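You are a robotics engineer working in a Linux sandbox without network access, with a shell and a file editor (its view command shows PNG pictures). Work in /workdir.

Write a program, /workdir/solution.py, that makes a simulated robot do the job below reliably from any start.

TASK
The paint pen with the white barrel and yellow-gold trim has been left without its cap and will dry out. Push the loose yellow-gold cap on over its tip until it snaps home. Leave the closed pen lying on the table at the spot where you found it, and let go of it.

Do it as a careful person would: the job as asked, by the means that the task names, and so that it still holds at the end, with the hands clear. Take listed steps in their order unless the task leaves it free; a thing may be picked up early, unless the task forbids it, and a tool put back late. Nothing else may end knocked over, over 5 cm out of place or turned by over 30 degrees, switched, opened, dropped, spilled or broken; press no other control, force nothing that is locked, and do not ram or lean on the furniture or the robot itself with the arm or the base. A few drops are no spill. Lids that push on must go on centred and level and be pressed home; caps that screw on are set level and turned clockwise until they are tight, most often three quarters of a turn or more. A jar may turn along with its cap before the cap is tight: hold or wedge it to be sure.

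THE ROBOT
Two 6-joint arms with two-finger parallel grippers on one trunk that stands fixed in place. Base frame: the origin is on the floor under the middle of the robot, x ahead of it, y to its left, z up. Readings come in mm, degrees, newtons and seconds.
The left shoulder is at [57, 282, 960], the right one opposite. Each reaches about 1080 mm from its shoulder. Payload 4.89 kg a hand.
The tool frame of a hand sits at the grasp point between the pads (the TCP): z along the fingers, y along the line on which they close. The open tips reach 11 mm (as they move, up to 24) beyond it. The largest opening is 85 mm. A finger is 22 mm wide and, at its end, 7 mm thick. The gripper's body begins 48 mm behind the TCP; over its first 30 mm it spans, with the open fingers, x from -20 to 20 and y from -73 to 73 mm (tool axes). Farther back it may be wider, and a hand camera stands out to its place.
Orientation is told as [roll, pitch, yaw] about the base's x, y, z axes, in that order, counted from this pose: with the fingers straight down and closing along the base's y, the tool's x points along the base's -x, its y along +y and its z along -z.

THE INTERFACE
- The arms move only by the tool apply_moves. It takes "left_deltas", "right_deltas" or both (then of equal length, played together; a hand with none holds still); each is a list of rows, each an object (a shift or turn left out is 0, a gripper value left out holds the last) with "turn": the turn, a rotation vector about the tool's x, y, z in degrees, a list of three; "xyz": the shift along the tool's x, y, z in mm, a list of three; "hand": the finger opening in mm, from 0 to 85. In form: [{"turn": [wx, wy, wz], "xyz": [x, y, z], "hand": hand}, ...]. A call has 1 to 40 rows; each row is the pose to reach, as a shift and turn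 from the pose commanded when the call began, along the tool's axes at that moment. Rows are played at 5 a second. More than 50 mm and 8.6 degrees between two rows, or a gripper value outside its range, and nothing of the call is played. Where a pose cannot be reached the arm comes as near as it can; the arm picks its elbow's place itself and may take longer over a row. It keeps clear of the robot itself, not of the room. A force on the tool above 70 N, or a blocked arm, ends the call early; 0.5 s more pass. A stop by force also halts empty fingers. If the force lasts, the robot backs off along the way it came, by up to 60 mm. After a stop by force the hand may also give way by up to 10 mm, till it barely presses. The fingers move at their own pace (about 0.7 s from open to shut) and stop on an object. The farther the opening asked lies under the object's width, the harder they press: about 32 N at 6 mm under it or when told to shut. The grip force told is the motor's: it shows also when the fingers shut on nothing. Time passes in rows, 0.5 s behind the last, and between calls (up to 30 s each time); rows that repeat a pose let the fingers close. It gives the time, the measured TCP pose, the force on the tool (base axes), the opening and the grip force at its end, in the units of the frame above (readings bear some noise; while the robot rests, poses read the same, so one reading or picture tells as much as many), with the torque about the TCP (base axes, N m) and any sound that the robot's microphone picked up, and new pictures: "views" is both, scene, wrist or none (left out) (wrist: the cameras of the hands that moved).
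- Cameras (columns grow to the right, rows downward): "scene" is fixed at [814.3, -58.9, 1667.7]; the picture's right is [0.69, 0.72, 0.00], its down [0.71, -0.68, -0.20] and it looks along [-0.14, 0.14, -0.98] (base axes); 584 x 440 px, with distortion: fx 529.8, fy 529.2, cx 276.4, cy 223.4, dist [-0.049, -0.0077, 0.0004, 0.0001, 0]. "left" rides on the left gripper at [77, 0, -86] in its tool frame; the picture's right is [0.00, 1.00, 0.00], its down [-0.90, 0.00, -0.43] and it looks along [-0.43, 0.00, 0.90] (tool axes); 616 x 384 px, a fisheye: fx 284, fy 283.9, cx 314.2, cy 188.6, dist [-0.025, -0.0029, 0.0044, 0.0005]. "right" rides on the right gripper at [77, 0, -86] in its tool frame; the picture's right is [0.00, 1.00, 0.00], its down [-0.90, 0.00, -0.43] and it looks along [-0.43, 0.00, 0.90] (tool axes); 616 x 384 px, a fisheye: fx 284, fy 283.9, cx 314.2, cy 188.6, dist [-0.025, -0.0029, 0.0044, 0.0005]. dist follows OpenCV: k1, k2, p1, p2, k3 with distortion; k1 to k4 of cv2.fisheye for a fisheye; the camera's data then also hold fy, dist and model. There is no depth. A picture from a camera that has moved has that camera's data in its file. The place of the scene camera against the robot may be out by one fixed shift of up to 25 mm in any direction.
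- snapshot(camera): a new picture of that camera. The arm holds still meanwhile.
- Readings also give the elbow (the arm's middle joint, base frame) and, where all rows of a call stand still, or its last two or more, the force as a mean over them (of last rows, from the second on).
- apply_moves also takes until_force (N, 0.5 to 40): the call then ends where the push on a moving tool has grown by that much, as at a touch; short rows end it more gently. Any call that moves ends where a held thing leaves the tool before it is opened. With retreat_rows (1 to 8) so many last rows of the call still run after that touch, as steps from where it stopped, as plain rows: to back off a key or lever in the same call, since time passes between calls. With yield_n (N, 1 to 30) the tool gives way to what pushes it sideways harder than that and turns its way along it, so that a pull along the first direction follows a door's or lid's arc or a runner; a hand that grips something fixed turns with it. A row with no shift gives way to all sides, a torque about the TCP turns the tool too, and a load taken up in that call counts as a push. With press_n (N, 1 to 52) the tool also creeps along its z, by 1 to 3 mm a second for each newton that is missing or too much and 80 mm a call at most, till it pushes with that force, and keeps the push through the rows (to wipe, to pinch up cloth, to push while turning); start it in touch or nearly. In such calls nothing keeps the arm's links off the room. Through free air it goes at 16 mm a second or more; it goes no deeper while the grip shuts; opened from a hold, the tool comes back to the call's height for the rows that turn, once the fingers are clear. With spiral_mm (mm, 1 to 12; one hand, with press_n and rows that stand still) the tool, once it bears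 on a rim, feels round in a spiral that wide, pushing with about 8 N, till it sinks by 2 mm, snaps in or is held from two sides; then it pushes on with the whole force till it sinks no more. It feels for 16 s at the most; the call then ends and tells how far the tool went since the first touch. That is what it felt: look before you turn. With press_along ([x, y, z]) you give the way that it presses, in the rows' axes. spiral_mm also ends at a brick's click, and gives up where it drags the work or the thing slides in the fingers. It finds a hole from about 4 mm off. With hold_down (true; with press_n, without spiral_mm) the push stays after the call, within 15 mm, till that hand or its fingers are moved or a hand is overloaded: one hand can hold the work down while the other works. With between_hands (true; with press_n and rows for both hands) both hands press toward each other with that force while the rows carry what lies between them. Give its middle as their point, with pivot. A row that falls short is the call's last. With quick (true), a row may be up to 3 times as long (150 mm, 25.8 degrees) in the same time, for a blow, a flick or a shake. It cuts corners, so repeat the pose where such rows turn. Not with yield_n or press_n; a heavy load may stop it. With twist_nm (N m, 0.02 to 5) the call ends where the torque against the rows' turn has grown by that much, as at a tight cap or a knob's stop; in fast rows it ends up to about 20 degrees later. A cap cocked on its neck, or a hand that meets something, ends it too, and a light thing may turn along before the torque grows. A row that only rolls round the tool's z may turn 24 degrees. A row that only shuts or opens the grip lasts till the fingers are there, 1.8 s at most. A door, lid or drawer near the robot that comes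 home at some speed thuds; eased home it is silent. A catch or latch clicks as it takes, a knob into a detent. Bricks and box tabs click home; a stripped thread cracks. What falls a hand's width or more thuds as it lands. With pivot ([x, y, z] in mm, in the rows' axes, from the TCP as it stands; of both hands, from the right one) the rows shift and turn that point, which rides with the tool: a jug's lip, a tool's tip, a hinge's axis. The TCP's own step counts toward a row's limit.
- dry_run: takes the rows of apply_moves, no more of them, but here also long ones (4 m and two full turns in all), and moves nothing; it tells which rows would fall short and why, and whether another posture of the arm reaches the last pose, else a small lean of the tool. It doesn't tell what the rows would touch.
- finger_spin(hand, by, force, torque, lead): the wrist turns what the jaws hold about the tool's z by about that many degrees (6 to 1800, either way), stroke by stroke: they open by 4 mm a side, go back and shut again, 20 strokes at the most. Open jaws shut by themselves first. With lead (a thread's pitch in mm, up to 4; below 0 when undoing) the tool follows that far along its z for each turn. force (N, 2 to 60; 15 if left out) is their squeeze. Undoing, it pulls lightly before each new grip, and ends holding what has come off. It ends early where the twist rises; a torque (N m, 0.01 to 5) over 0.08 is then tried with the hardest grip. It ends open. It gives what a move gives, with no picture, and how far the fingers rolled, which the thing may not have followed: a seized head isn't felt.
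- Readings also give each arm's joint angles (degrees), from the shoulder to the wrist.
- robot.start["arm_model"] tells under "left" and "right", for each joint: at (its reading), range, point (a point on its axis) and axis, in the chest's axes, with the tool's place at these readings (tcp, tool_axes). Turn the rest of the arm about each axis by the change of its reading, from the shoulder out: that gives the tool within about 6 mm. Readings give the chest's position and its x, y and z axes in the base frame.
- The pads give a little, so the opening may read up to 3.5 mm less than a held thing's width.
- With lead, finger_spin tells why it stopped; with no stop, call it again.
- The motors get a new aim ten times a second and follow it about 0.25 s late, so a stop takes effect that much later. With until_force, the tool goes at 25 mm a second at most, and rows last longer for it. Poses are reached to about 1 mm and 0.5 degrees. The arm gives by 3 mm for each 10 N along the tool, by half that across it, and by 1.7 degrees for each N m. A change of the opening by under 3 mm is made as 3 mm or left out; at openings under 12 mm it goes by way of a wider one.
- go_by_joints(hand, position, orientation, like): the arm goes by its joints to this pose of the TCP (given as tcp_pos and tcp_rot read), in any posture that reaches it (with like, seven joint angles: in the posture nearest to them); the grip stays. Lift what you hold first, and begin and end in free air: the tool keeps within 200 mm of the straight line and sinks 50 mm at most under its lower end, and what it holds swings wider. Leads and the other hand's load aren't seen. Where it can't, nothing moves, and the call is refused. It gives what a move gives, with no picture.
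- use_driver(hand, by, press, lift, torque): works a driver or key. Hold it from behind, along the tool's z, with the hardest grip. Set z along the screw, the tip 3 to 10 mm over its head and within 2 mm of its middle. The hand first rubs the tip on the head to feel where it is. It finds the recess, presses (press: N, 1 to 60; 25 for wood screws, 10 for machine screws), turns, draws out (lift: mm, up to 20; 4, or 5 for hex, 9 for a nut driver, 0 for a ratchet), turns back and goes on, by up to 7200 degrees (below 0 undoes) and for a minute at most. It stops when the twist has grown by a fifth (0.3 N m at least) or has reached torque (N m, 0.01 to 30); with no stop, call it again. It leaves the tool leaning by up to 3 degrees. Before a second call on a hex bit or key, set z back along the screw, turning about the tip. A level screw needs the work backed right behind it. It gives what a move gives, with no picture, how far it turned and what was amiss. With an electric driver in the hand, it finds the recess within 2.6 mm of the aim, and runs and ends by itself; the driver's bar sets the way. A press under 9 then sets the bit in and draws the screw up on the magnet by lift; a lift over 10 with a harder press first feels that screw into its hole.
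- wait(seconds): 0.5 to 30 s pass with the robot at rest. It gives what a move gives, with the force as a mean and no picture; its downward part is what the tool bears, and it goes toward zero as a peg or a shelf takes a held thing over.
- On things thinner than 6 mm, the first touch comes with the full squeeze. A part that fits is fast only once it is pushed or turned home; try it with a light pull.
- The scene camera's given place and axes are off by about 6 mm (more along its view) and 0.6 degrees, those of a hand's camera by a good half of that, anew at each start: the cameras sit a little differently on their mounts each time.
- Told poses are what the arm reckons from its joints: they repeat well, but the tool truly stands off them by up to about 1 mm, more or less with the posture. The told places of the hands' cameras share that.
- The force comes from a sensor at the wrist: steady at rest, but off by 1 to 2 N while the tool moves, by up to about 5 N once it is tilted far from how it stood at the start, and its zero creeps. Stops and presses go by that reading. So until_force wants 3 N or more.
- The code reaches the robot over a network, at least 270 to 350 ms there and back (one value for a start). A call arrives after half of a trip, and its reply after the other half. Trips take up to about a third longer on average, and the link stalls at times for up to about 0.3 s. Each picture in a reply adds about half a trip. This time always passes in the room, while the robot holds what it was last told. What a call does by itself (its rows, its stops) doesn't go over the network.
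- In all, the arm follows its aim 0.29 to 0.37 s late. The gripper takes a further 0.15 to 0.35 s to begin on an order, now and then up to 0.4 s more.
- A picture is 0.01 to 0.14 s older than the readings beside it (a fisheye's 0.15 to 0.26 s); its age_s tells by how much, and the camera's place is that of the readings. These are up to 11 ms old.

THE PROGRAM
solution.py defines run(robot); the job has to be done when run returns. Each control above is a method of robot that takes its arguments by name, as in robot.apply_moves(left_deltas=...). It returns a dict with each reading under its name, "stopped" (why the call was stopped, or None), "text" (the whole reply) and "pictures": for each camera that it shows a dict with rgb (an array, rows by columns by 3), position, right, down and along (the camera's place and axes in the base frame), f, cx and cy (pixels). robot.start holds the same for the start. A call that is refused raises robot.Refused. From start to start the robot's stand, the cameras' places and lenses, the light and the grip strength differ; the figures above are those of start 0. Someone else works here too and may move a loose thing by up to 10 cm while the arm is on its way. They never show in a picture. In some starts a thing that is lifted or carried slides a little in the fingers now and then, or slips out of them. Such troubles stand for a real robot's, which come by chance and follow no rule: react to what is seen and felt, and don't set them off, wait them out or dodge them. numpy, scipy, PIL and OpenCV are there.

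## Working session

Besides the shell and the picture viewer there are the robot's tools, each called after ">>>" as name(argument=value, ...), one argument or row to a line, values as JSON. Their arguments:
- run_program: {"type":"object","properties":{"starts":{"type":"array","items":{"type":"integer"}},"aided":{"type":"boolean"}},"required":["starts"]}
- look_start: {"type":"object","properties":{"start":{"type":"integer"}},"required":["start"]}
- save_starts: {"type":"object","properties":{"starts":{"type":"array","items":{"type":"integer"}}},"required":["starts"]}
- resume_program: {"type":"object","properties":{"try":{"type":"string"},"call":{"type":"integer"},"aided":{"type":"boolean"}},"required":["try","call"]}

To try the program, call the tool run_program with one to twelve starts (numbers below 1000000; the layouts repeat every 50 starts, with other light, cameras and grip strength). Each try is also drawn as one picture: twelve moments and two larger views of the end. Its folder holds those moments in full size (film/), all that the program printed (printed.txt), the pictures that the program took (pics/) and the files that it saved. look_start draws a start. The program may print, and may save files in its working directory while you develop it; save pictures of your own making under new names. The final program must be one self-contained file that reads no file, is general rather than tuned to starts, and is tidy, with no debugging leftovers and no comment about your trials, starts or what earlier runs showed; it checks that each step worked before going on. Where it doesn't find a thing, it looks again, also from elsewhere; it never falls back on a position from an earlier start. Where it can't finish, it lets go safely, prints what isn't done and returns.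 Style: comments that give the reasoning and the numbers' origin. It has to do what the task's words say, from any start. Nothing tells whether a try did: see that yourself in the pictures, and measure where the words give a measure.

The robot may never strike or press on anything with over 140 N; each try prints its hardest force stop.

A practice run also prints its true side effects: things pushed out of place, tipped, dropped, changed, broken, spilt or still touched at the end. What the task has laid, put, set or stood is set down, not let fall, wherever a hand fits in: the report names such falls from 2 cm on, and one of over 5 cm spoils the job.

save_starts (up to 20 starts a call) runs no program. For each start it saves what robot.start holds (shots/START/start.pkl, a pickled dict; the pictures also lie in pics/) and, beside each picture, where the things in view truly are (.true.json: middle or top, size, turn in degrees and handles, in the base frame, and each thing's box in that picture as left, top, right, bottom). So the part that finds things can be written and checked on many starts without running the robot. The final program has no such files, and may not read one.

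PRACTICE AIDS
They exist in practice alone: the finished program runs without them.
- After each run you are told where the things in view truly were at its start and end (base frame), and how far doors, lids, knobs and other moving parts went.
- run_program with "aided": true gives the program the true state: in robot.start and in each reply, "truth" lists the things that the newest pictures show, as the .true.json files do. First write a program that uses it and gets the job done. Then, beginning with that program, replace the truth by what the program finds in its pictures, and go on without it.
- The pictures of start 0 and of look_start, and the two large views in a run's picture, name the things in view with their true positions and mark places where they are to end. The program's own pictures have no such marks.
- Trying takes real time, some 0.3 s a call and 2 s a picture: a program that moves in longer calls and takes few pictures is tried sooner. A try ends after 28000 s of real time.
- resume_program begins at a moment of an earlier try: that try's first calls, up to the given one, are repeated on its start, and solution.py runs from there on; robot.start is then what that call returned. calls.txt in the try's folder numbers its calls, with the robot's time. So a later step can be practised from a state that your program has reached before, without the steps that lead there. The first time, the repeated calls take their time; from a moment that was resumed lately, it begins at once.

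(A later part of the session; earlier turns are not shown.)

```bash
cd /workdir; ls; ls runs | tail; cat runs/011_start2/printed.txt | head -120
```

```text
__pycache__
dev
mont.py
pics
runs
shots
solution.py
start0
tab.py
009_start11
010_start0
010_start11
010_start14
010_start15
010_start4
010_start9
011_start11
011_start2
011_start9
[0] survey
    spot [970.  112.4 767.3] [  0.6 100.    0. ] table 760.8 cap [981.4 -97.8 778.3]
[5] fetch left pen
    at [971.9 112.  764.6] [  1.8 100.    0. ] 0.7 cost 1.4 table 758.1
    load [64.  -0.1 14.7] 99.4 gap 12.7 table 759.7
[32] fetch right cap
    find cap None
    find cap None
    find cap None
    at [980.1 -98.8 777.2] [   0.    0. -100.] 0.65 cost 0.0 table 759.7
    load [15.  -0.5 35. ] 34.9 gap 16.1 table 759.7
[73] join
Setback: the pen slipped out of the fingers.
[84] recover
[88] fetch left pen
    at [996.3  22.2 766.2] [-64.1 -76.8   0. ] 0.5 cost 11.9 table 759.7
    load [63.3 -0.5 12.1] 105.3 gap 11.5 table 759.7
[117] put_back left
Setback: the pen slipped out of the fingers.
[120] recover
[124] fetch left pen
[128] put_back right
    at [1039.    -5.1  766.2] [-64.  -76.8   0. ] 0.42 cost 11.0 table 759.7
Setback: the pen does not sit in the fingers as it should.
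[173] recover
[173] put_down right
[182] fetch left pen
    at [1039.4   -6.1  766.2] [-64.3 -76.6   0. ] 0.44 cost 11.0 table 759.7
Setback: the pen does not sit in the fingers as it should.
[218] recover
[218] put_down right
[226] fetch left pen
    at [1036.7   -4.7  766.2] [-65. -76.   0.] 0.45 cost 10.8 table 759.7
Setback: the pen does not sit in the fingers as it should.
[263] recover
[263] put_down right
[272] fetch left pen
    at [1036.4   -4.5  766.2] [-65.6 -75.5   0. ] 0.46 cost 10.7 table 759.7
Setback: the pen does not sit in the fingers as it should.
[308] recover
[308] put_down right
[317] fetch left pen
    at [1038.8   -5.5  766.2] [-66.1 -75.    0. ] 0.43 cost 10.8 table 759.7
Setback: the pen slipped out of the fingers.
[355] recover
[359] fetch left pen
    at [1033.9   -4.   766.2] [-66.6 -74.6   0. ] 0.47 cost 10.4 table 759.7
Setback: the pen does not sit in the fingers as it should.
[395] recover
[395] put_down right
[404] fetch left pen
    at [1033.1   -3.   766.2] [-67.  -74.2   0. ] 0.46 cost 10.3 table 759.7
Setback: the pen does not sit in the fingers as it should.
[440] recover
[440] put_down right
[449] fetch left pen
    at [1033.7   -4.4  766.2] [-66.5 -74.7   0. ] 0.45 cost 10.4 table 759.7
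Setback: the pen does not sit in the fingers as it should.
[485] recover
[485] put_down right
[494] fetch left pen
    at [1035.1   -4.5  766.2] [-67.  -74.2   0. ] 0.47 cost 10.5 table 759.7
Setback: the pen does not sit in the fingers as it should.
[529] recover
[529] put_down right
[538] fetch left pen
    at [1036.3   -5.3  766.2] [-66.8 -74.5   0. ] 0.47 cost 10.6 table 759.7
Setback: the pen does not sit in the fingers as it should.
[574] recover
[574] put_down right
[582] fetch left pen
    at [1033.3   -3.8  766.2] [-66.9 -74.3   0. ] 0.46 cost 10.3 table 759.7
Setback: the pen does not sit in the fingers as it should.
[618] recover
[618] put_down right
[627] fetch left pen
    at [1032.8   -3.7  766.2] [-67.5 -73.8   0. ] 0.47 cost 10.3 table 759.7
Setback: the pen does not sit in the fingers as it should.
[663] recover
[663] put_down right
[672] fetch left pen
    at [1033.2   -3.4  766.2] [-67.4 -73.9   0. ] 0.46 cost 10.3 table 759.7
Setback: the pen does not sit in the fingers as it should.
[708] recover
[708] put_down right
[716] fetch left pen
    at [1032.2   -2.4  766.2] [-67.7 -73.6   0. ] 0.48 cost 10.2 table 759.7
Setback: the pen does not sit in the fingers as it should.
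Not done: the pen is not capped, because too many steps went wrong.
[752] put_back right
```

```bash
cd /workdir/dev; cat mk.sh; cat dbg.py; cat p1_geom.py
```

```text
#!/bin/sh
cd /workdir/dev; cat p0_head.py p1_geom.py p3_see.py p2_plan.py p4_rig.py p5_job.py "$@" > ../solution.py; python -m py_compile ../solution.py


# ---- development only
import pickle,functools
np.set_printoptions(precision=1,suppress=True)
T=[0.]
def wrap(cls,name,show=None):
    f=getattr(cls,name)
    @functools.wraps(f)
    def g(self,*a,**k):
        if show is None: print(f'[{T[0]:.0f}] {name}',*[x.name for x in a if hasattr(x,'name')])
        r=f(self,*a,**k)
        if show: show(self,r,*a,**k)
        return r
    setattr(cls,name,g)
for n in 'survey fetch join press_home put_down put_back finish recover tell_ends'.split(): wrap(Job,n)
_read=Arm.read
def read(self,r): T[0]=r['time_s']; _read(self,r)
Arm.read=read
VERB=0
def sf(self,r,th,*a,**k):
    if VERB or r is None: print('    find',th.name,r and (r.thing.name,middle(r.thing,r.place),r.place.axis*100,round(float(r.score),2)))
wrap(View,'find',sf)
wrap(Job,'survey',lambda s,r:print('    spot',middle(PEN,s.spot),s.spot.axis*100,'table',round(s.rig.table,1),'cap',s.cap_spot))
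wrap(Job,'approach',lambda s,r,a,*x:print('    at',middle(r[0].thing,r[0].place),r[0].place.axis*100,round(float(r[0].score),2),'cost',round(r[1].cost,1),'table',round(s.rig.table,1)))
wrap(Job,'check_load',lambda s,r,a:print('    load',a.load.end,round(float(angle_between(a.load.axis,Z)),1),'gap',a.gap,'table',round(s.rig.table,1)))
wrap(View,'cap_gap',lambda s,r,p:print('    cap_gap',round(r,2)))
wrap(View,'is_mouth',lambda s,r,p:print('    is_mouth',r,p.axis*100))
_tri=triangulate
def triangulate(v,parts,pl):
    r=_tri(v,parts,pl); print('    tri',parts[1].name,f'{np.linalg.norm(r[0].end-pl.end):.1f}mm {angle_between(r[0].axis,pl.axis):.1f}deg {r[1]:.2f}',end=';' if parts[1] is PEN else '\n'); return r
_nudge=Rig.nudge
def nudge(self,arm,shift):
    _nudge(self,arm,shift); o=self.other(arm)
    d=(o.held_place().end-arm.held_place().end)@o.held_place().axis if arm.load else arm.p[2]
    print(f' ({d:.1f} {arm.force@(o.held_place().axis):.0f}|{np.linalg.norm(np.cross(arm.force,o.held_place().axis)):.0f}{self.sounds and "*"})',end='')
Rig.nudge=nudge
wrap(Job,'push_on',lambda s,r:print('  snapped',s.snapped,s.rig.sounds))
wrap(Job,'press_home',lambda s,r:print('  snapped',s.snapped,s.rig.sounds))
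import contextlib
import itertools
from collections import namedtuple

import cv2
import numpy as np
from scipy import ndimage
from scipy.spatial.transform import Rotation

# ---------------------------------------------------------------- geometry

UP = np.array([0.0, 0.0, 1.0])
X, Y, Z = np.eye(3)
FINGERS_DOWN = np.diag([-1.0, 1.0, -1.0])   # the tool's axes at roll = pitch = yaw = 0


class Setback(Exception):
    """A step did not work out; the job can go on from what is now in the hands."""


class GiveUp(Exception):
    """The job cannot be finished."""


def unit(v):
    v = np.asarray(v, float)
    return v / (np.linalg.norm(v, axis=-1, keepdims=True) + 1e-12)


def dot(a, b):
    return np.sum(a * b, axis=-1, keepdims=True)


def flat(v):
    """The level direction under v."""
    return unit(v * [1.0, 1.0, 0.0])


def turn(axis, degrees):
    """Rotation matrices about axis; axis and degrees may be stacks."""
    vector = unit(axis) * np.radians(np.asarray(degrees, float))[..., None]
    return Rotation.from_rotvec(vector.reshape(-1, 3)).as_matrix().reshape(vector.shape + (3,))


def apply(R, v):
    """R times v, for stacks of either."""
    return np.einsum("...ij,...j->...i", R, v)


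def angle_between(a, b):
    return np.degrees(np.arccos(np.clip(dot(unit(a), unit(b))[..., 0], -1, 1)))


def frame(z, towards_x):
    """Axes (as columns) with the given z, and x as near to towards_x as can be."""
    z = unit(z)
    x = unit(towards_x - z * dot(z, towards_x))
    return np.stack([x, np.cross(z, x), np.broadcast_to(z, x.shape)], axis=-1)


def grid(*values):
    """Every combination of the values, as one array for each."""
    return np.array(list(itertools.product(*values)), float).T


def aim_tool(in_tool, in_base, roll):
    """Tool axes that lay the tool's direction in_tool along in_base.

    At roll 0 the fingers point as steeply down as that allows (or ahead, if in_base is plumb);
    roll turns them about in_base.
    """
    fingers = apply(turn(in_base, roll), 1e-4 * X - UP)
    return frame(in_base, fingers) @ np.swapaxes(frame(in_tool, Z), -1, -2)


# ---------------------------------------------------------------- pen and cap

# The tint of a pixel is its blue divided by its green. Shade and exposure hardly change it, and
# it sets the gold parts, the brown paper on the table and anything white or grey well apart.
GOLD, PAPER, WHITE = 0.35, 0.60, 0.95

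Place = namedtuple("Place", "end axis")
Load = namedtuple("Load", "thing end axis")     # a held thing, in the tool frame


class Thing:
    """A round part, given as sections (from, to, radius at from, radius at to, tint) in mm.

    Its Place has an "end", which joins the other part (the nib's point, the middle of the cap's
    mouth), and an "axis" that points out of that end. Sections count back from the end.
    """

    def __init__(self, name, gold, sections, in_sight=np.inf):
        self.name, self.sections = name, sections
        self.gold = gold        # how far back the gold patch is that it is found by
        self.front, self.length = sections[0][0], sections[-1][1]
        self.radius = sections[-1][3]
        # Points on the edges that a camera sees: how far back, the radius, the angle round the
        # axis, the step in tint, whether it lies on a ring, and which way that ring bulges.
        edges = []
        for start, stop, r_start, r_stop, tint in sections:
            count = int(25 * (stop - start) / self.length) + 2
            for t in (np.arange(count) + 0.5) / count:
                edges += [(start + t * (stop - start), r_start + t * (r_stop - r_start), angle,
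                           tint - PAPER, 0, 0) for angle in (0, np.pi)]
        rings = [(self.front, sections[0][2], sections[0][4] - PAPER, 1),
                 (self.length, self.radius, PAPER - sections[-1][4], -1)]
        rings += [(b[0], min(a[3], b[2]), b[4] - a[4], 0)
                  for a, b in zip(sections, sections[1:]) if a[4] != b[4]]
        for back, radius, step, bulge in rings:
            edges += [(back, radius, angle, step, 1, bulge)
                      for angle in np.radians(np.linspace(35, 145, int(2 * radius)))]
        self.edges = np.array([edge for edge in edges if edge[0] <= in_sight]).T[..., None]


# The sizes are measured in close-up pictures from the hand cameras.
SEAT = 28.0             # from the nib's point to the shoulder that the cap's mouth comes up to
BAND = 52.0             # ... and to the middle of the gold band
BARREL = [(47, 57, 6.5, 6.5, GOLD), (57, 126, 6.5, 6.5, WHITE)]
PEN = Thing("pen", BAND, [(0, 6.5, 1.2, 1.5, GOLD), (6.5, 17, 3.0, 5.2, WHITE),
                          (17, SEAT, 5.2, 5.2, WHITE), (SEAT, 47, 6.5, 6.5, WHITE)] + BARREL)
CAP = Thing("cap", 17.5, [(0, 35, 6.8, 6.8, GOLD)])


def capped_pen(gap):
    """The pen with its cap on, the cap's mouth standing so far off the shoulder."""
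    mouth = SEAT - gap
    return Thing("capped pen", BAND, [(mouth - CAP.length, mouth, 6.8, 6.8, GOLD),
                                      (mouth, 47, 6.5, 6.5, WHITE)] + BARREL)


CAPPED = capped_pen(0)


def front_part(thing, length):
    """The thing as it shows when fingers hide all but so many mm behind its end."""
    return Thing(thing.name, length / 2, thing.sections, in_sight=length)


def middle(thing, place):
    return place.end - place.axis * thing.length / 2


def lying(thing, centre, axis, table):
    """The place of a thing that lies on the table under centre, pointing along the level axis."""
    return Place(np.append(centre[:2], table + thing.radius) + axis * thing.length / 2, axis)


def end_for_end(place):
    return Place(place.end - place.axis * CAP.length, -place.axis)


def stands(place):
    return abs(place.axis[2]) > 0.7


# ---------------------------------------------------------------- the arms

# Link sizes in mm, read off robot.start["arm_model"]; the arms are mirror images.
UPPER_ARM, FOREARM, WRIST_ASIDE, WRIST_AHEAD, TOOL_LENGTH = 425.0, 392.0, 134.0, 100.0, 242.0
# The joints' ranges, less a margin. The stretched elbow (0) and the folded wrist (0 and 180)
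# are singular, so they get a wider one.
JOINT_LOW = np.array([-160.0, -85.0, 9.0, -55.0, 18.0, -171.0])
JOINT_HIGH = np.array([160.0, 105.0, 155.0, 262.0, 162.0, 171.0])

FINGER_TIP = 24.0       # the nearly shut tips stand this far beyond the TCP
OPEN_TIP = 11.0         # ... and the wide open ones this far
FINGER_HALF_WIDTH = 11.0
FINGER_THICKNESS = 7.0
LENS = np.array([77.0, 0.0, -86.0])
# Balls (x, y, z, radius in the tool frame) that cover the hand as the cameras show it: fingers,
# their links, the body, the camera with its bracket, and the box opposite the camera.
HAND_BALLS = np.array([
    [0, 11, 12, 13], [0, -11, 12, 13], [0, 14, -8, 15], [0, -14, -8, 15],
    [0, 28, -25, 19], [0, -28, -25, 19], [0, 45, -48, 17], [0, -45, -48, 17],
    [0, 58, -70, 17], [0, -58, -70, 17], [0, 0, -72, 32], [0, 0, -105, 43],
    [0, 0, -145, 44], [0, 0, -190, 46], [0, 0, -250, 62],
    [84, 0, -100, 27], [55, 0, -118, 16], [-44, 0, -102, 28]], float)
FINGER_BALLS = 4        # the first so many may come down to the table


def tip_depth(R, opening):
    """How far the lowest corner of the fingertips lies under the TCP."""
    return (FINGER_HALF_WIDTH * np.abs(R[..., 2, 0]) - FINGER_TIP * R[..., 2, 2]
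            + (opening / 2 + FINGER_THICKNESS) * np.abs(R[..., 2, 1]))


def least_gap(a, b):
    """The least distance between two sets of balls, each (middles, radii)."""
    distance = np.linalg.norm(a[0][..., :, None, :] - b[0][..., None, :, :], axis=-1)
    return np.min(distance - a[1][:, None] - b[1], axis=(-2, -1))


class Arm:
    """One arm: its latest readings, what it holds, and a model of it for planning.

    The model's methods take stacks of tool poses (p, R).
    """

    def __init__(self, name, readings):
        self.name = name
        self.side = 1.0 if name == "right" else -1.0
        self.shoulder = np.array([60.0, -420.0 * self.side, 960.0])   # where axes 1 and 2 cross
        self.load = None
        self.unsure = False     # of how the load sits in the fingers
        self.mount = None       # the hand camera's offset, once it is measured
        self.read(readings)
        self.home = (self.p, self.R)

    def read(self, readings):
        self.p = np.array(readings[self.name + "_tcp_pos"], float)
        angles = readings[self.name + "_tcp_rot"]
        self.R = Rotation.from_euler("xyz", angles, degrees=True).as_matrix() @ FINGERS_DOWN
        self.force = np.array(readings.get(self.name + "_mean force",
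                                           readings[self.name + "_wrist_force"]), float)
        self.gap = readings[self.name + "_finger_gap"]

    def hold(self, thing, place):
        self.load = Load(thing, self.R.T @ (place.end - self.p), self.R.T @ place.axis)

    def held_place(self):
        return Place(self.p + self.R @ self.load.end, self.R @ self.load.axis)

    def carrying(self, place, R):
        """The pose with axes R that has the load's end at the place."""
        return place.end - R @ self.load.end, R

    def joints(self, p, R):
        """The six joint angles, elbow up as at the start; NaN where the pose is out of reach."""
        wrist = p - TOOL_LENGTH * R[..., 2] - self.shoulder
        radius = np.maximum(np.hypot(wrist[..., 0], wrist[..., 1]), WRIST_ASIDE + 1)
        swing = (np.arctan2(wrist[..., 1], wrist[..., 0])
                 - np.arcsin(self.side * WRIST_ASIDE / radius))
        # What is left of the tool's turn after the swing splits into the three wrist joints.
        M = turn(UP, -np.degrees(swing)) @ R @ FINGERS_DOWN
        pitch = np.arctan2(M[..., 0, 2], M[..., 2, 2])
        tilt = np.arcsin(np.clip(-M[..., 1, 2], -1, 1))
        spin = np.arctan2(M[..., 1, 0], M[..., 1, 1])
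        ahead = np.sqrt(radius ** 2 - WRIST_ASIDE ** 2) - WRIST_AHEAD * np.cos(pitch)
        above = wrist[..., 2] + WRIST_AHEAD * np.sin(pitch)
        cos = (ahead ** 2 + above ** 2 - UPPER_ARM ** 2 - FOREARM ** 2) / (2 * UPPER_ARM * FOREARM)
        elbow = np.where(np.abs(cos) < 1.03, np.arccos(np.clip(cos, -1, 1)), np.nan)
        lift = np.arctan2(ahead, above) - np.arctan2(FOREARM * np.sin(elbow),
                                                     UPPER_ARM + FOREARM * np.cos(elbow))
        return np.degrees(np.stack([self.side * swing, lift, elbow, lift + elbow - pitch,
                                    np.pi / 2 - self.side * tilt, -self.side * spin], axis=-1))

    def tool_axes(self, q):
        return (turn(Z, self.side * q[..., 0]) @ turn(Y, q[..., 1] + q[..., 2] - q[..., 3])
                @ turn(X, self.side * (90 - q[..., 4])) @ turn(Z, -self.side * q[..., 5])
                @ FINGERS_DOWN)

    def strain(self, p, R):
        """0 well inside the joints' ranges, rising over their last 20 degrees, infinite beyond."""
        q = self.joints(p, R)
        room = np.minimum(q - JOINT_LOW, JOINT_HIGH - q)
        cost = np.sum(np.clip(1 - room / 20, 0, 1) ** 2, axis=-1)
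        return np.where(np.all(room > 0, axis=-1), cost, np.inf)

    def balls(self, p, R, with_load=False):
        """Middles and radii of the balls that cover hand, wrist and forearm."""
        q = np.nan_to_num(self.joints(p, R))
        swing = turn(UP, self.side * q[..., 0])
        bend = (p - TOOL_LENGTH * R[..., 2]
                - WRIST_AHEAD * apply(swing @ turn(Y, q[..., 1] + q[..., 2] - q[..., 3]), X))
        wrist = bend - self.side * WRIST_ASIDE * swing[..., 1]
        forearm = apply(swing @ turn(Y, q[..., 1] + q[..., 2]), Z)
        links = [bend, (bend + wrist) / 2, wrist] + [wrist - d * forearm for d in (90, 180, 270)]
        hand = HAND_BALLS
        if with_load and self.load:
            thing, end, axis = self.load
            hand = np.vstack([hand] + [[*(end - back * axis), thing.radius]
                                       for back in np.linspace(0, thing.length, 7)])
        middles = p[..., None, :] + apply(R[..., None, :, :], hand[:, :3])
        return (np.concatenate([middles, np.stack(links, axis=-2)], axis=-2),
                np.concatenate([hand[:, 3], np.full(len(links), 60.0)]))

    def lowest(self, p, R, with_load=False):
        """The z of the arm's lowest point, the fingers left out."""
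        middles, radii = self.balls(p, R, with_load)
        return np.min((middles[..., 2] - radii)[..., FINGER_BALLS:], axis=-1)
```

```bash
cd /workdir/dev; cat p3_see.py
```

```text
# ---------------------------------------------------------------- seeing

Sighting = namedtuple("Sighting", "thing place score")


def best_match(match, freedoms, finest):
    """The parameters q, each of spread 1, at which match(q, reach) peaks (cross-entropy method).

    Edges are first felt for from 4.5 mm away, in the end from finest, which is about a pixel.
    """
    random = np.random.default_rng(0)
    mean, spread = np.zeros(freedoms), np.eye(freedoms)
    for stage, reach in enumerate(np.maximum(4.5 * 0.75 ** np.arange(12), finest)):
        q = random.multivariate_normal(mean, spread, 100 if stage else 500)
        best = q[np.argsort(0.002 * np.sum(q * q, axis=1) - match(q, reach))[:16]]
        spread = 0.2 * spread + 0.8 * (best - mean).T @ (best - mean) / len(best)
        mean = best.mean(axis=0)
    return mean


class View:
    """One picture and the camera that took it; shift corrects the camera's told place."""

    def __init__(self, picture, shift=0.0):
        self.eye = np.array(picture["position"], float) + shift
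        self.axes = np.array([picture["right"], picture["down"], picture["along"]], float)
        self.focal = np.array([picture["f"], picture.get("fy", picture["f"])], float)
        self.centre = np.array([picture["cx"], picture["cy"]], float)
        self.dist = np.array(picture.get("dist", np.zeros(5)), float)
        self.fisheye = picture.get("model") == "fisheye"
        # The 8 calms the grain in dark places.
        rgb = cv2.GaussianBlur(np.asarray(picture["rgb"], np.float32), (0, 0), 0.8) + 8
        self.brightness = rgb.mean(axis=2)
        self.tint = rgb[..., 2] / rgb[..., 1]

    def pixels(self, points):
        x, y, z = np.moveaxis((points - self.eye) @ self.axes.T, -1, 0)
        k = self.dist
        if self.fisheye:
            r = np.hypot(x, y) + 1e-9
            off_axis = np.arctan2(r, z)
            scale = off_axis * np.polyval([k[3], k[2], k[1], k[0], 1], off_axis ** 2) / r
        else:       # the tangential terms are under half a pixel and are left out
            scale = np.polyval([k[4], k[1], k[0], 1], (x * x + y * y) / z ** 2) / z
        return np.stack([x * scale, y * scale], axis=-1) * self.focal + self.centre

    def ray(self, pixel):
        undistort = cv2.fisheye.undistortPoints if self.fisheye else cv2.undistortPoints
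        bent = (pixel - self.centre) / self.focal
        x, y = undistort(bent[None, None], np.eye(3), self.dist)[0, 0]
        return unit(np.array([x, y, 1.0]) @ self.axes)

    def sample(self, image, points):
        u, v = np.moveaxis(self.pixels(points), -1, 0)
        return ndimage.map_coordinates(image, [v, u], order=1, mode="nearest")

    def mount_error(self, arm):
        """How far this hand camera truly stands off its told place, in the tool frame.

        The dark faces of the wide open finger pads, 22 by 37 mm, are at known places. Each is
        bounded by something brighter at its tip and along both sides.
        """
        points, across = [], []
        for side, t in itertools.product((-1, 1), np.linspace(0, 1, 8)):
            y = side * arm.gap / 2
            for point, along, outward in (((18 * t - 9, y, OPEN_TIP), X, Z),
                                          ((-FINGER_HALF_WIDTH, y, 8 - 30 * t), Z, -X),
                                          ((FINGER_HALF_WIDTH, y + side, 8 - 30 * t), Z, X)):
                normal = unit(np.cross(along, point - LENS))
                points.append(point)
                across.append(normal * np.sign(normal @ outward))

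        def match(q, reach):
            inner, outer = (self.sample(self.brightness, arm.p + (
                points - 4 * q[:, None] + way * np.array(across)) @ arm.R.T)
                for way in (-reach / 2, reach / 2))
            return np.tanh(np.log(outer / inner)).mean(axis=-1)

        q = best_match(match, 3, 1.2)
        return 4 * q, match(q[None], 2)[0]

    def outline(self, thing, place):
        """The thing's edge points as seen from here, and the directions across those edges."""
        back, radius, angle, _, on_ring, bulge = thing.edges
        axis = place.axis[..., None, :]
        centre = place.end[..., None, :] - back * axis
        sight = unit(centre - self.eye)
        side = unit(np.cross(sight, axis))
        ahead = np.cross(side, sight)
        # A ring shows as half an ellipse: at an end the outer half, elsewhere the near one.
        squash = dot(sight, axis)
        squash = np.where(bulge == 0, squash, bulge * np.abs(squash))
        points = centre + radius * (np.cos(angle) * side + squash * np.sin(angle) * ahead)
        across = np.where(on_ring, squash, 1) * np.cos(angle) * side + np.sin(angle) * ahead
        return points, unit(across)

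    def edge_match(self, thing, place, reach):
        """For each edge point, up to 1 where the tint steps as it should within +-reach mm."""
        points, across = self.outline(thing, place)
        step = (self.sample(self.tint, points - reach * across)
                - self.sample(self.tint, points + reach * across))
        return np.tanh(1.2 * step / thing.edges[3, :, 0])

    def refine(self, thing, place, shifts, turns):
        """The best matching place near the given one.

        The rows of shifts (mm) and of turns (rotation vectors in degrees) are the spreads to search.
        """
        pivot = place.end - place.axis * thing.gold
        pixel = np.linalg.norm(pivot - self.eye) / self.focal[0]

        def placed(q):
            R = Rotation.from_rotvec(q[..., len(shifts):] @ turns, degrees=True).as_matrix()
            return Place(pivot + q[..., :len(shifts)] @ shifts + apply(R, place.end - pivot),
                         apply(R, place.axis))

        def match(q, reach):
            return self.edge_match(thing, placed(q), reach).mean(axis=-1)

        q = best_match(match, len(shifts) + len(turns), max(1.2 * pixel, 0.95))
        return Sighting(thing, placed(q), match(q, max(2.4 * pixel, 1.2)))

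    def gold_spots(self):
        """Directions of the blobs that are less blue than what lies round them."""
        # From afar the band blurs into the white on both sides and is no bluer than the paper, so
        # small gaps in white count too.
        depth = np.maximum(
            cv2.medianBlur(np.uint8(np.clip(self.tint, 0, 1) * 255), 61) / 255 - self.tint,
            cv2.morphologyEx(self.tint, cv2.MORPH_BLACKHAT, np.ones((9, 9))) / 2)
        labels, count = ndimage.label((depth > 0.08) & (self.brightness > 45))
        index = np.arange(1, count + 1)
        mass = ndimage.sum(depth, labels, index)
        index = index[np.argsort(-mass)[:min(60, np.sum(mass > 0.4))]]
        return [self.ray(np.array([u, v])) for v, u in ndimage.center_of_mass(depth, labels, index)]

    def stands_alone(self, place):
        """Whether plain paper lies round a supposed cap, as it doesn't round the pen's band."""
        centre = middle(CAP, place)
        outward = apply(frame(centre - self.eye, Y), apply(turn(Z, np.arange(0, 360, 10)), X))
        ring = (centre + outward * (CAP.radius + 5)
                + np.tanh(30 * dot(outward, place.axis)) * place.axis * CAP.length / 2)
        tint, light = self.sample(self.tint, ring), self.sample(self.brightness, ring)
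        tint = tint[light > 0.45 * np.median(light)]        # the dark fingers may be near
        usual = np.median(tint)
        return abs(usual - PAPER) < 0.2 and np.mean(np.abs(tint - usual) < 0.06) > 0.75

    def is_mouth(self, place):
        """Whether the cap's end that faces the camera is the open one.

        From side to side the flat top is evenly lit, to 2 %; the bore varies by 10 % and more.
        """
        across = np.linspace(-4.5, 4.5, 19)
        side = unit(np.cross(place.end - self.eye, place.axis))
        light = np.log(self.sample(self.brightness, place.end + across[:, None] * side))
        return np.std(light - np.polyval(np.polyfit(across, light, 1), across)) > 0.05

    def tint_along(self, place, backs):
        """The tint on the pen's near side, so far behind the nib."""
        sight = place.end - self.eye
        near = -unit(sight - place.axis * (sight @ place.axis))
        side = np.cross(near, place.axis)
        line = place.end - np.asarray(backs)[:, None] * place.axis
        # A glint makes gold look white, but never on both flanks at once.
        return np.min([self.sample(self.tint, line + 5.6 * near + 3.2 * way * side)
                       for way in (-1, 1)], axis=0)

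    def wears_cap(self, place):
        """Whether the pen's neck looks more like its band than like its barrel."""
        neck, band, barrel = self.tint_along(place, [16, BAND, 40])
        return neck - band < barrel - neck

    def cap_gap(self, place):
        """How far the cap's mouth stands off the pen's shoulder, in mm.

        It is measured against the band's rear edge: both go from gold to white, so blur shifts
        them alike.
        """
        def edge(about, width):
            backs = about + np.arange(-width, width, 0.1)
            rise = self.tint_along(place, backs + 0.7) - self.tint_along(place, backs - 0.7)
            return np.average(backs, weights=np.clip(rise - rise.max() / 2, 1e-9, None))

        return (edge(BAND + 5, 4) - BAND - 5) - (edge(SEAT - 3, 8) - SEAT)

    def find(self, thing, table, doubt=0.0, near=None):
        """The cap, or the pen with or without it, as it is seen on the table; or None.

        Each gold blob is tried as the cap or as the pen's band, turned every way. With doubt (mm),
        the table's height is sought too: it shows in how large the thing looks.
        """
        shapes = [CAP] if thing is CAP else [PEN, CAPPED]
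        heading, lift = grid(range(0, 360, 5), (-doubt, 0, doubt) if doubt > 10 else [0])
        axis, height = apply(turn(UP, heading), X), table + lift + thing.radius
        if thing is CAP:        # it may also stand, mouth down
            axis, height = np.vstack([axis, -UP]), np.append(height, table + CAP.gold)
        guesses = []
        for ray, shape in itertools.product(self.gold_spots(), shapes):
            blob = self.eye + ray * ((height - self.eye[2]) / min(ray[2], -1e-3))[:, None]
            # A thing is moved by 100 mm at most, and may roll a little farther.
            if ray[2] > -0.2 or (near is not None and np.linalg.norm(blob[0] - near) > 180):
                continue
            end = blob + axis * shape.gold
            score = self.edge_match(shape, Place(end, axis), 3.5).mean(axis=-1)
            for k in {np.argmax(score), len(score) - 1} if thing is CAP else [np.argmax(score)]:
                guesses.append(Sighting(shape, Place(end[k], axis[k]), score[k]))
        sightings = []
        for shape, place, _ in sorted(guesses, key=lambda guess: -guess.score)[:5]:
            sight = middle(shape, place) - self.eye
            shifts = np.array([3 * X, 3 * Y, sight / sight[2] * doubt / 2])
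            seen = self.refine(shape, place, shifts, 4 * UP[None])
            # In full sight the pen matches by 0.5 to 0.75 and the cap by 0.7 to 0.9. Where a thing
            # is expected, less will do: the fingers may hide some of it.
            enough = (0.65 if thing is CAP else 0.47) - (0 if near is None else 0.12)
            if seen.score > enough and (thing is not CAP or self.stands_alone(seen.place)):
                sightings.append(seen)
        if not sightings:
            return None
        seen = max(sightings, key=lambda sighting: sighting.score)
        if thing is CAP:
            return seen
        return seen._replace(thing=CAPPED if self.wears_cap(seen.place) else PEN)


def triangulate(views, parts, place):
    """The place of a held thing from a guess and two views, each with the part that it shows.

    Each view tells the plane through its camera and the thing's axis, and the ray to the end.
    """
    for mm, degrees in ((5, 7), (1.5, 3)):
        turns = degrees * frame(place.axis, UP + X).T[:2]
        fits = [view.refine(part, place, mm * np.eye(3), turns) for view, part in zip(views, parts)]
        rays = [unit(fit.place.end - view.eye) for fit, view in zip(fits, views)]
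        axis = unit(np.cross(*[np.cross(ray, fit.place.axis) for ray, fit in zip(rays, fits)]))
        off_ray = [np.eye(3) - np.outer(ray, ray) for ray in rays]
        end = np.linalg.solve(sum(off_ray), sum(M @ view.eye for M, view in zip(off_ray, views)))
        place = Place(end, axis * np.sign(axis @ place.axis))
    return place, min(fit.score for fit in fits)
```

```bash
cd /workdir/dev; cat p2_plan.py p4_rig.py
```

```text
# ---------------------------------------------------------------- planning

Grasp = namedtuple("Grasp", "p R cost handy")
PEN_PINCH = 66.0        # behind the nib: about the pen's middle, and the band stays in sight
CAP_PINCH = 26.0        # behind the mouth: about 12 mm of the cap stay in sight
STANDING_DEPTH = 14.0   # a standing cap is held this far beyond the TCP, well inside the pads
UPRIGHT_LEAN = 115.0    # held so, the pen can stand on the table with the hand clear of it


def cheapest(cost):
    best = np.argmin(cost)
    return best if np.isfinite(cost[best]) else None


def plan_vantage(arm, point, back, height, directions=None):
    """A pose whose camera looks down on the point from about so far back and so high, or None.

    It looks roughly along one of the level directions, or else away from the shoulder.
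    """
    directions = [flat(point - arm.shoulder)] if directions is None else directions
    which, swing, farther = grid(range(len(directions)), (-25, 0, 25), range(0, 301, 30))
    outward = apply(turn(UP, swing), np.array(directions)[which.astype(int)])
    sight = (back + farther)[:, None] * outward - height * UP
    # Fingers that point 12 degrees past it leave the point in the picture's free upper half.
    R = frame(apply(turn(np.cross(outward, UP), 12), sight), -outward)
    p = point - sight - apply(R, LENS)
    best = cheapest(farther / 40 + np.abs(swing) / 50 + 2 * arm.strain(p, R)
                    + np.nansum(np.abs(arm.joints(p, R) - arm.joints(arm.p, arm.R)), axis=-1) / 400)
    return None if best is None else (p[best], R[best])


def plan_grasp(arm, thing, place, table, upright=False):
    """The best grasp that the arm reaches, or None; a "handy" one serves for the next step.

    The fingers close across the thing. "lean" is the angle from the fingers' direction to the
    thing's axis, towards the hand camera; "roll" turns the hand about the thing's axis. The
    things lie near the end of the arms' reach, so the hand often has to lean outward.
    """
    if stands(place):
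        lean, roll = grid(range(20, 61, 5), range(-60, 61, 10))
        cost = np.abs(lean - 35) / 30 + np.abs(roll) / 120
        handy = np.ones(len(lean), bool)
    else:
        lean, roll = grid([*range(45, 140, 5), *range(-135, -40, 15)], np.arange(-30, 31, 2.5))
        handy = (np.abs(roll) <= 15) & (lean == UPRIGHT_LEAN if upright
                                        else (lean >= 55) & (lean <= 110))
        # Rolled, one fingertip meets the table early and the grip gets shallow (by 1 mm for
        # each 4 degrees), so that counts more than leaning along the thing.
        cost = (roll / 10) ** 2 + ((np.abs(lean) - 90) / 22) ** 2 + 6 * ~handy
    in_tool = apply(turn(Y, lean), Z)
    R = aim_tool(in_tool, np.broadcast_to(place.axis, in_tool.shape), roll)
    pinch = place.end - place.axis * (CAP_PINCH if thing is CAP else PEN_PINCH)
    if stands(place):
        depth = np.full(len(lean), STANDING_DEPTH)
    else:
        depth = (table + 0.7 + tip_depth(R, 2 * thing.radius) - pinch[2]) / -R[:, 2, 2]
    p = pinch - depth[:, None] * R[..., 2]
    cost = cost + 2 * np.maximum(arm.strain(p, R), arm.strain(p + 30 * UP, R))
    best = cheapest(np.where(arm.lowest(p, R) > table + 4, cost, np.inf))
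    return None if best is None else Grasp(p[best], R[best], cost[best], handy[best])


def plan_laying(arm, place, table):
    """The pose that has the arm's load lying at the place, or None."""
    roll = np.arange(-40, 41, 2.5)
    R = aim_tool(arm.load.axis, place.axis + np.zeros((len(roll), 3)), roll)
    p = place.end - apply(R, arm.load.end)
    cost = (roll / 10) ** 2 + 2 * np.maximum(arm.strain(p, R), arm.strain(p + 20 * UP, R))
    best = cheapest(np.where(arm.lowest(p, R) > table, cost, np.inf))
    return None if best is None else (p[best], R[best])


def plan_join(pen_arm, cap_arm, work_spot):
    """How to hold the parts for joining: (the pen's Place, pen hand's R, cap hand's R), or None.

    It is done low over the table and not much nearer its edge than the things lay, so that a part
    that slips out stays on it. The nib points up a little, so that a loose cap stays on. The hands
    are rolled against each other about the pen: their cameras then see the joint from two sides,
    and against the plain table top.
    """
    heading, rise, height, nearer, aside = grid(range(-180, 180, 15), [8], (40, 55, 80),
                                                (0, 25, 50), (-50, 0, 50))
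    axis = apply(turn(UP, heading) @ turn(Y, -rise), X)[:, None]
    nib = (work_spot + np.stack([-nearer, aside, height], axis=-1))[:, None] + SEAT * axis
    rolls = np.arange(-90.0, 91.0, 15.0)

    def rate(arm, direction, stations):
        R = aim_tool(arm.load.axis, direction + np.zeros((len(rolls), 3)), rolls)
        p = nib - apply(R, arm.load.end)
        sight = nib - p - apply(R, LENS)
        cost = (2 * np.max([arm.strain(p + d * axis, R) for d in stations], axis=0)
                + np.clip(angle_between(sight, -UP) - 35, 0, None) / 15
                + np.nansum(np.abs(arm.joints(p, R) - arm.joints(arm.p, arm.R)), axis=-1) / 600)
        cost[arm.lowest(p, R) < work_spot[2] + 20] = np.inf
        return p, R, cost, np.cross(sight, axis)

    # The stations along the pen cover the approach, and the way that both arms give in the push.
    pen_p, pen_R, pen_cost, pen_plane = rate(pen_arm, axis, (10, -20))
    cap_p, cap_R, cap_cost, cap_plane = rate(cap_arm, -axis, (35, -SEAT - 40))
    crossing = angle_between(pen_plane[:, :, None], cap_plane[:, None, :])
    cost = (pen_cost[:, :, None] + cap_cost[:, None, :]
            + np.clip(np.abs(crossing - 90) - 15, 0, None) / 10
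            + (height / 15 + nearer / 40 + np.abs(aside) / 100)[:, None, None])
    cost[np.abs(crossing - 90) > 45] = np.inf
    k, i, j = np.unravel_index(np.argsort(cost, axis=None)[:2000], cost.shape)
    seated = cap_arm.balls(cap_p[k, j] - (SEAT + 8) * axis[k, 0], cap_R[k, j])
    clear = least_gap(pen_arm.balls(pen_p[k, i], pen_R[k, i]), seated) > 10
    best = cheapest(np.where(clear, cost[k, i, j], np.inf))
    if best is None:
        return None
    k, i, j = k[best], i[best], j[best]
    return Place(nib[k, 0], axis[k, 0]), pen_R[k, i], cap_R[k, j]


def lowest_edge(R):
    """The middle of the shut fingertips' lowest edge (or of their face), in the tool frame."""
    return FINGER_TIP * Z - FINGER_HALF_WIDTH * np.round(np.tanh(20 * R[..., 2, :1])) * X


def plan_press(pen_arm, press_arm, work_spot):
    """How to stand the pen on its butt and press on its cap with the other hand's shut fingers.

    Gives (the pen's Place, pen hand's R, pressing hand's R), or None.
    """
    nearer, aside = grid((0, 20, 40), range(-150, 151, 50))
    nib = (work_spot + np.stack([-nearer, aside, 0 * aside], axis=-1) + PEN.length * UP)[:, None]

    def rate(arm, R, p):
        cost = 2 * np.max([arm.strain(p + d * UP, R) for d in (-15, 25)], axis=0)
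        return np.where(arm.lowest(p, R + 0 * p[..., None]) > work_spot[2] + 8, cost, np.inf)

    pen_R = aim_tool(pen_arm.load.axis, UP + np.zeros((36, 3)), np.arange(0, 360, 10))
    pen_p = nib - apply(pen_R, pen_arm.load.end)
    heading, lean = grid(range(-180, 180, 20), (0, -12, 12, -24, 24))
    press_R = turn(UP, heading) @ turn(Y, lean) @ FINGERS_DOWN
    press_p = nib - CAPPED.front * UP - apply(press_R, lowest_edge(press_R))
    cost = (rate(pen_arm, pen_R, pen_p)[:, :, None]
            + (rate(press_arm, press_R, press_p) + np.abs(lean) / 20 + np.abs(heading) / 300)[:, None]
            + (nearer / 30 + np.abs(aside) / 200)[:, None, None])
    k, i, j = np.unravel_index(np.argsort(cost, axis=None)[:3000], cost.shape)
    clear = least_gap(pen_arm.balls(pen_p[k, i], pen_R[i]),
                      press_arm.balls(press_p[k, j] - 5 * UP, press_R[j])) > 8
    best = cheapest(np.where(clear, cost[k, i, j], np.inf))
    return None if best is None else (Place(nib[k[best], 0], UP), pen_R[i[best]], press_R[j[best]])


def plan_path(arm, other, p, R, table):
    """Poses from where the arm is to (p, R), clear of the table and the other arm, or None.

    The tool turns as it would with evenly moving joints, which is the way round that the wrist's
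    range allows. The TCP goes straight, or bowed upward, backward or outward if it must.
    """
    q_from, q_to = arm.joints(arm.p, arm.R), arm.joints(p, R)
    if np.isnan(q_from + q_to).any():
        return None
    swept = Rotation.from_matrix(arm.tool_axes(np.linspace(q_from, q_to, 21)))
    degrees = np.degrees(np.max((swept[:-1].inv() * swept[1:]).magnitude())) * 20
    obstacle = other.balls(other.p, other.R, with_load=True)
    # A load is carried low, so that it doesn't fall far if it slips. An empty hand passes over
    # the standing cap.
    headroom = 12 if arm.load else CAP.length + 15
    bows = itertools.product((0, 12, 25, 50, 110), (0, 30, 80, 180), (0, 80, 200))
    for up, back, out in sorted(bows, key=lambda bow: 2 * bow[0] + bow[1] + bow[2]):
        length = np.linalg.norm(p - arm.p) + 2 * np.linalg.norm([up, back, out])
        # Eased at both ends, the fastest row is 1.5 times the mean: 39 mm or 7.5 degrees.
        t = np.linspace(0, 1, 2 + int(max(length / 26, degrees / 5)))[:, None]
        t = t * t * (3 - 2 * t)
        ps = (arm.p + t * (p - arm.p)
              + np.sin(np.pi * t) * (up * UP - back * X - out * arm.side * Y))
        Rs = arm.tool_axes(q_from + t * (q_to - q_from))
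        height = np.minimum(arm.lowest(ps, Rs, with_load=True), ps[:, 2] - tip_depth(Rs, 30))
        gap = least_gap(arm.balls(ps, Rs, with_load=True), obstacle)
        q = arm.joints(ps, Rs)
        # The ends may be nearer a joint's limit, the table or the other arm than the way between
        # should be.
        if (np.all(q > np.minimum(JOINT_LOW, q_from - 2))
                and np.all(q < np.maximum(JOINT_HIGH, q_from + 2))
                and np.all(np.abs(np.diff(q, axis=0)) < 25)
                and height.min() > min(table + headroom, height[0] - 3, height[-1] - 3)
                and gap.min() > min(25, gap[0] - 3, max(gap[-1] - 3, 5))):
            return list(zip(ps[1:], Rs[1:]))
    return None


# ---------------------------------------------------------------- the controls

USUAL_TABLE = 750.0     # only where the search for the table's height begins
WIDE, AJAR = 85.0, 32.0     # openings: out of the camera's way, and round the pen or the cap


class Rig:
    """The robot's controls, in the base frame. Each move checks that the loads are still held."""

    def __init__(self, robot):
        self.robot = robot
        self.arms = [Arm(name, robot.start) for name in ("left", "right")]
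        self.table = USUAL_TABLE
        self.last_seen = {}     # a point for PEN and one for CAP
        self.sounds = ""
        for arm in self.arms:
            self.view(arm, robot.start["pictures"][arm.name])

    def other(self, arm):
        return self.arms[arm is self.arms[0]]

    def remember(self, thing, place):
        self.last_seen[CAP if thing is CAP else PEN] = middle(thing, place)

    def scene(self):
        return View(self.robot.snapshot(camera="scene")["pictures"]["scene"])

    def view(self, arm, picture=None):
        picture = picture or self.robot.snapshot(camera=arm.name)["pictures"][arm.name]
        if arm.mount is None and arm.gap > WIDE - 2:
            shift, score = View(picture).mount_error(arm)
            arm.mount = shift if score > 0.45 else None     # a true match is 0.55 to 0.8
        return View(picture, 0.0 if arm.mount is None else arm.R @ arm.mount)

    def play(self, arm, rows, **options):
        """One call. Tells whether it ended at the touch that until_force asked for."""
        try:
            reply = self.robot.apply_moves(**{arm.name + "_deltas": rows}, **options)
        except self.robot.Refused as refusal:
            raise Setback(f"a move was refused: {refusal}")
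        self.sounds += str(reply.get("heard") or "")
        stopped = reply["stopped"]
        touched = bool(stopped) and "until_force" in options and "as was asked" in stopped
        if stopped and not touched:
            reply = self.robot.wait(seconds=1)      # fingers that lost their load shut meanwhile
        slipped = []
        for each in self.arms:
            each.read(reply)
            if each.load:
                self.remember(each.load.thing, each.held_place())
                if each.gap < each.load.thing.radius:
                    slipped.append(each.load.thing.name)
                    each.load = None
        if slipped:
            raise Setback(f"the {' and the '.join(slipped)} slipped out of the fingers")
        if stopped and not touched:
            arm.unsure = True
            raise Setback(f"a move was stopped: {stopped}")
        return touched

    def follow(self, arm, poses, opening=None, **options):
        """Go through the poses, in calls short enough to turn by less than 180 degrees."""
        for first in range(0, len(poses), 22):
            rows = [{"xyz": (arm.R.T @ (p - arm.p)).tolist(),
                     "turn": Rotation.from_matrix(arm.R.T @ R).as_rotvec(degrees=True).tolist(),
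                     **({} if opening is None else {"hand": opening})}
                    for p, R in poses[first:first + 22]]
            if self.play(arm, rows, **options):
                return True
        return False

    def glide(self, arm, p, R=None, step=10.0, **options):
        """A short straight move, of step mm or 4 degrees a row at most."""
        twist = Rotation.from_matrix(arm.R.T @ (arm.R if R is None else R)).as_rotvec(degrees=True)
        count = 1 + int(max(np.linalg.norm(p - arm.p) / step, np.linalg.norm(twist) / 4))
        return self.follow(arm, [
            (arm.p + t * (p - arm.p), arm.R @ turn(twist, t * np.linalg.norm(twist)))
            for t in np.arange(1, count + 1) / count], **options)

    def nudge(self, arm, shift):
        """Shift the arm's aim, which under load lies beyond the tool, and let the force settle."""
        self.play(arm, [{"xyz": (arm.R.T @ shift).tolist()}] * 3)

    def travel(self, arm, p, R, opening=None):
        poses = plan_path(arm, self.other(arm), p, R, self.table)
        if poses is None:
            raise Setback(f"there is no free way for the {arm.name} arm")
        self.follow(arm, poses, opening)
        if np.linalg.norm(arm.p - p) > 8:
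            raise Setback(f"the {arm.name} arm fell short")

    def bring(self, arm, place, **options):
        """Put the load at a place close by, with the least turn of the hand."""
        axis = arm.held_place().axis
        R = turn(np.cross(axis, place.axis), angle_between(axis, place.axis)) @ arm.R
        return self.glide(arm, *arm.carrying(place, R), step=5, **options)

    def grip(self, arm, opening):
        self.play(arm, [{"hand": opening}] * 2)

    def let_go(self, arm):
        """Open and draw back: along the fingers, then inward too, where the reach would end."""
        arm.load, arm.unsure = None, False
        self.grip(arm, AJAR - 4)
        back = -arm.R[:, 2]
        self.follow(arm, [(arm.p + along * back - inward * X, arm.R)
                          for along, inward in ((8, 0), (22, 0), (36, 4), (50, 10))])

    def park(self, arm):
        if np.linalg.norm(arm.p - arm.home[0]) > 10:
            self.travel(arm, *arm.home)

    def make_room(self, arm, point):
        """Get the other arm away from where this one is going to work."""
        other = self.other(arm)
        if not other.load:
            self.park(other)
            return
        # Two hands with their cameras, each up to 110 mm from its TCP, and a margin.
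        short = 260 - other.side * (point[1] - other.p[1])
        if short > 10:
            other.unsure = True     # so that it puts its load down, if it can't get there
            self.travel(other, other.p - other.side * short * Y, other.R)
            other.unsure = False
```

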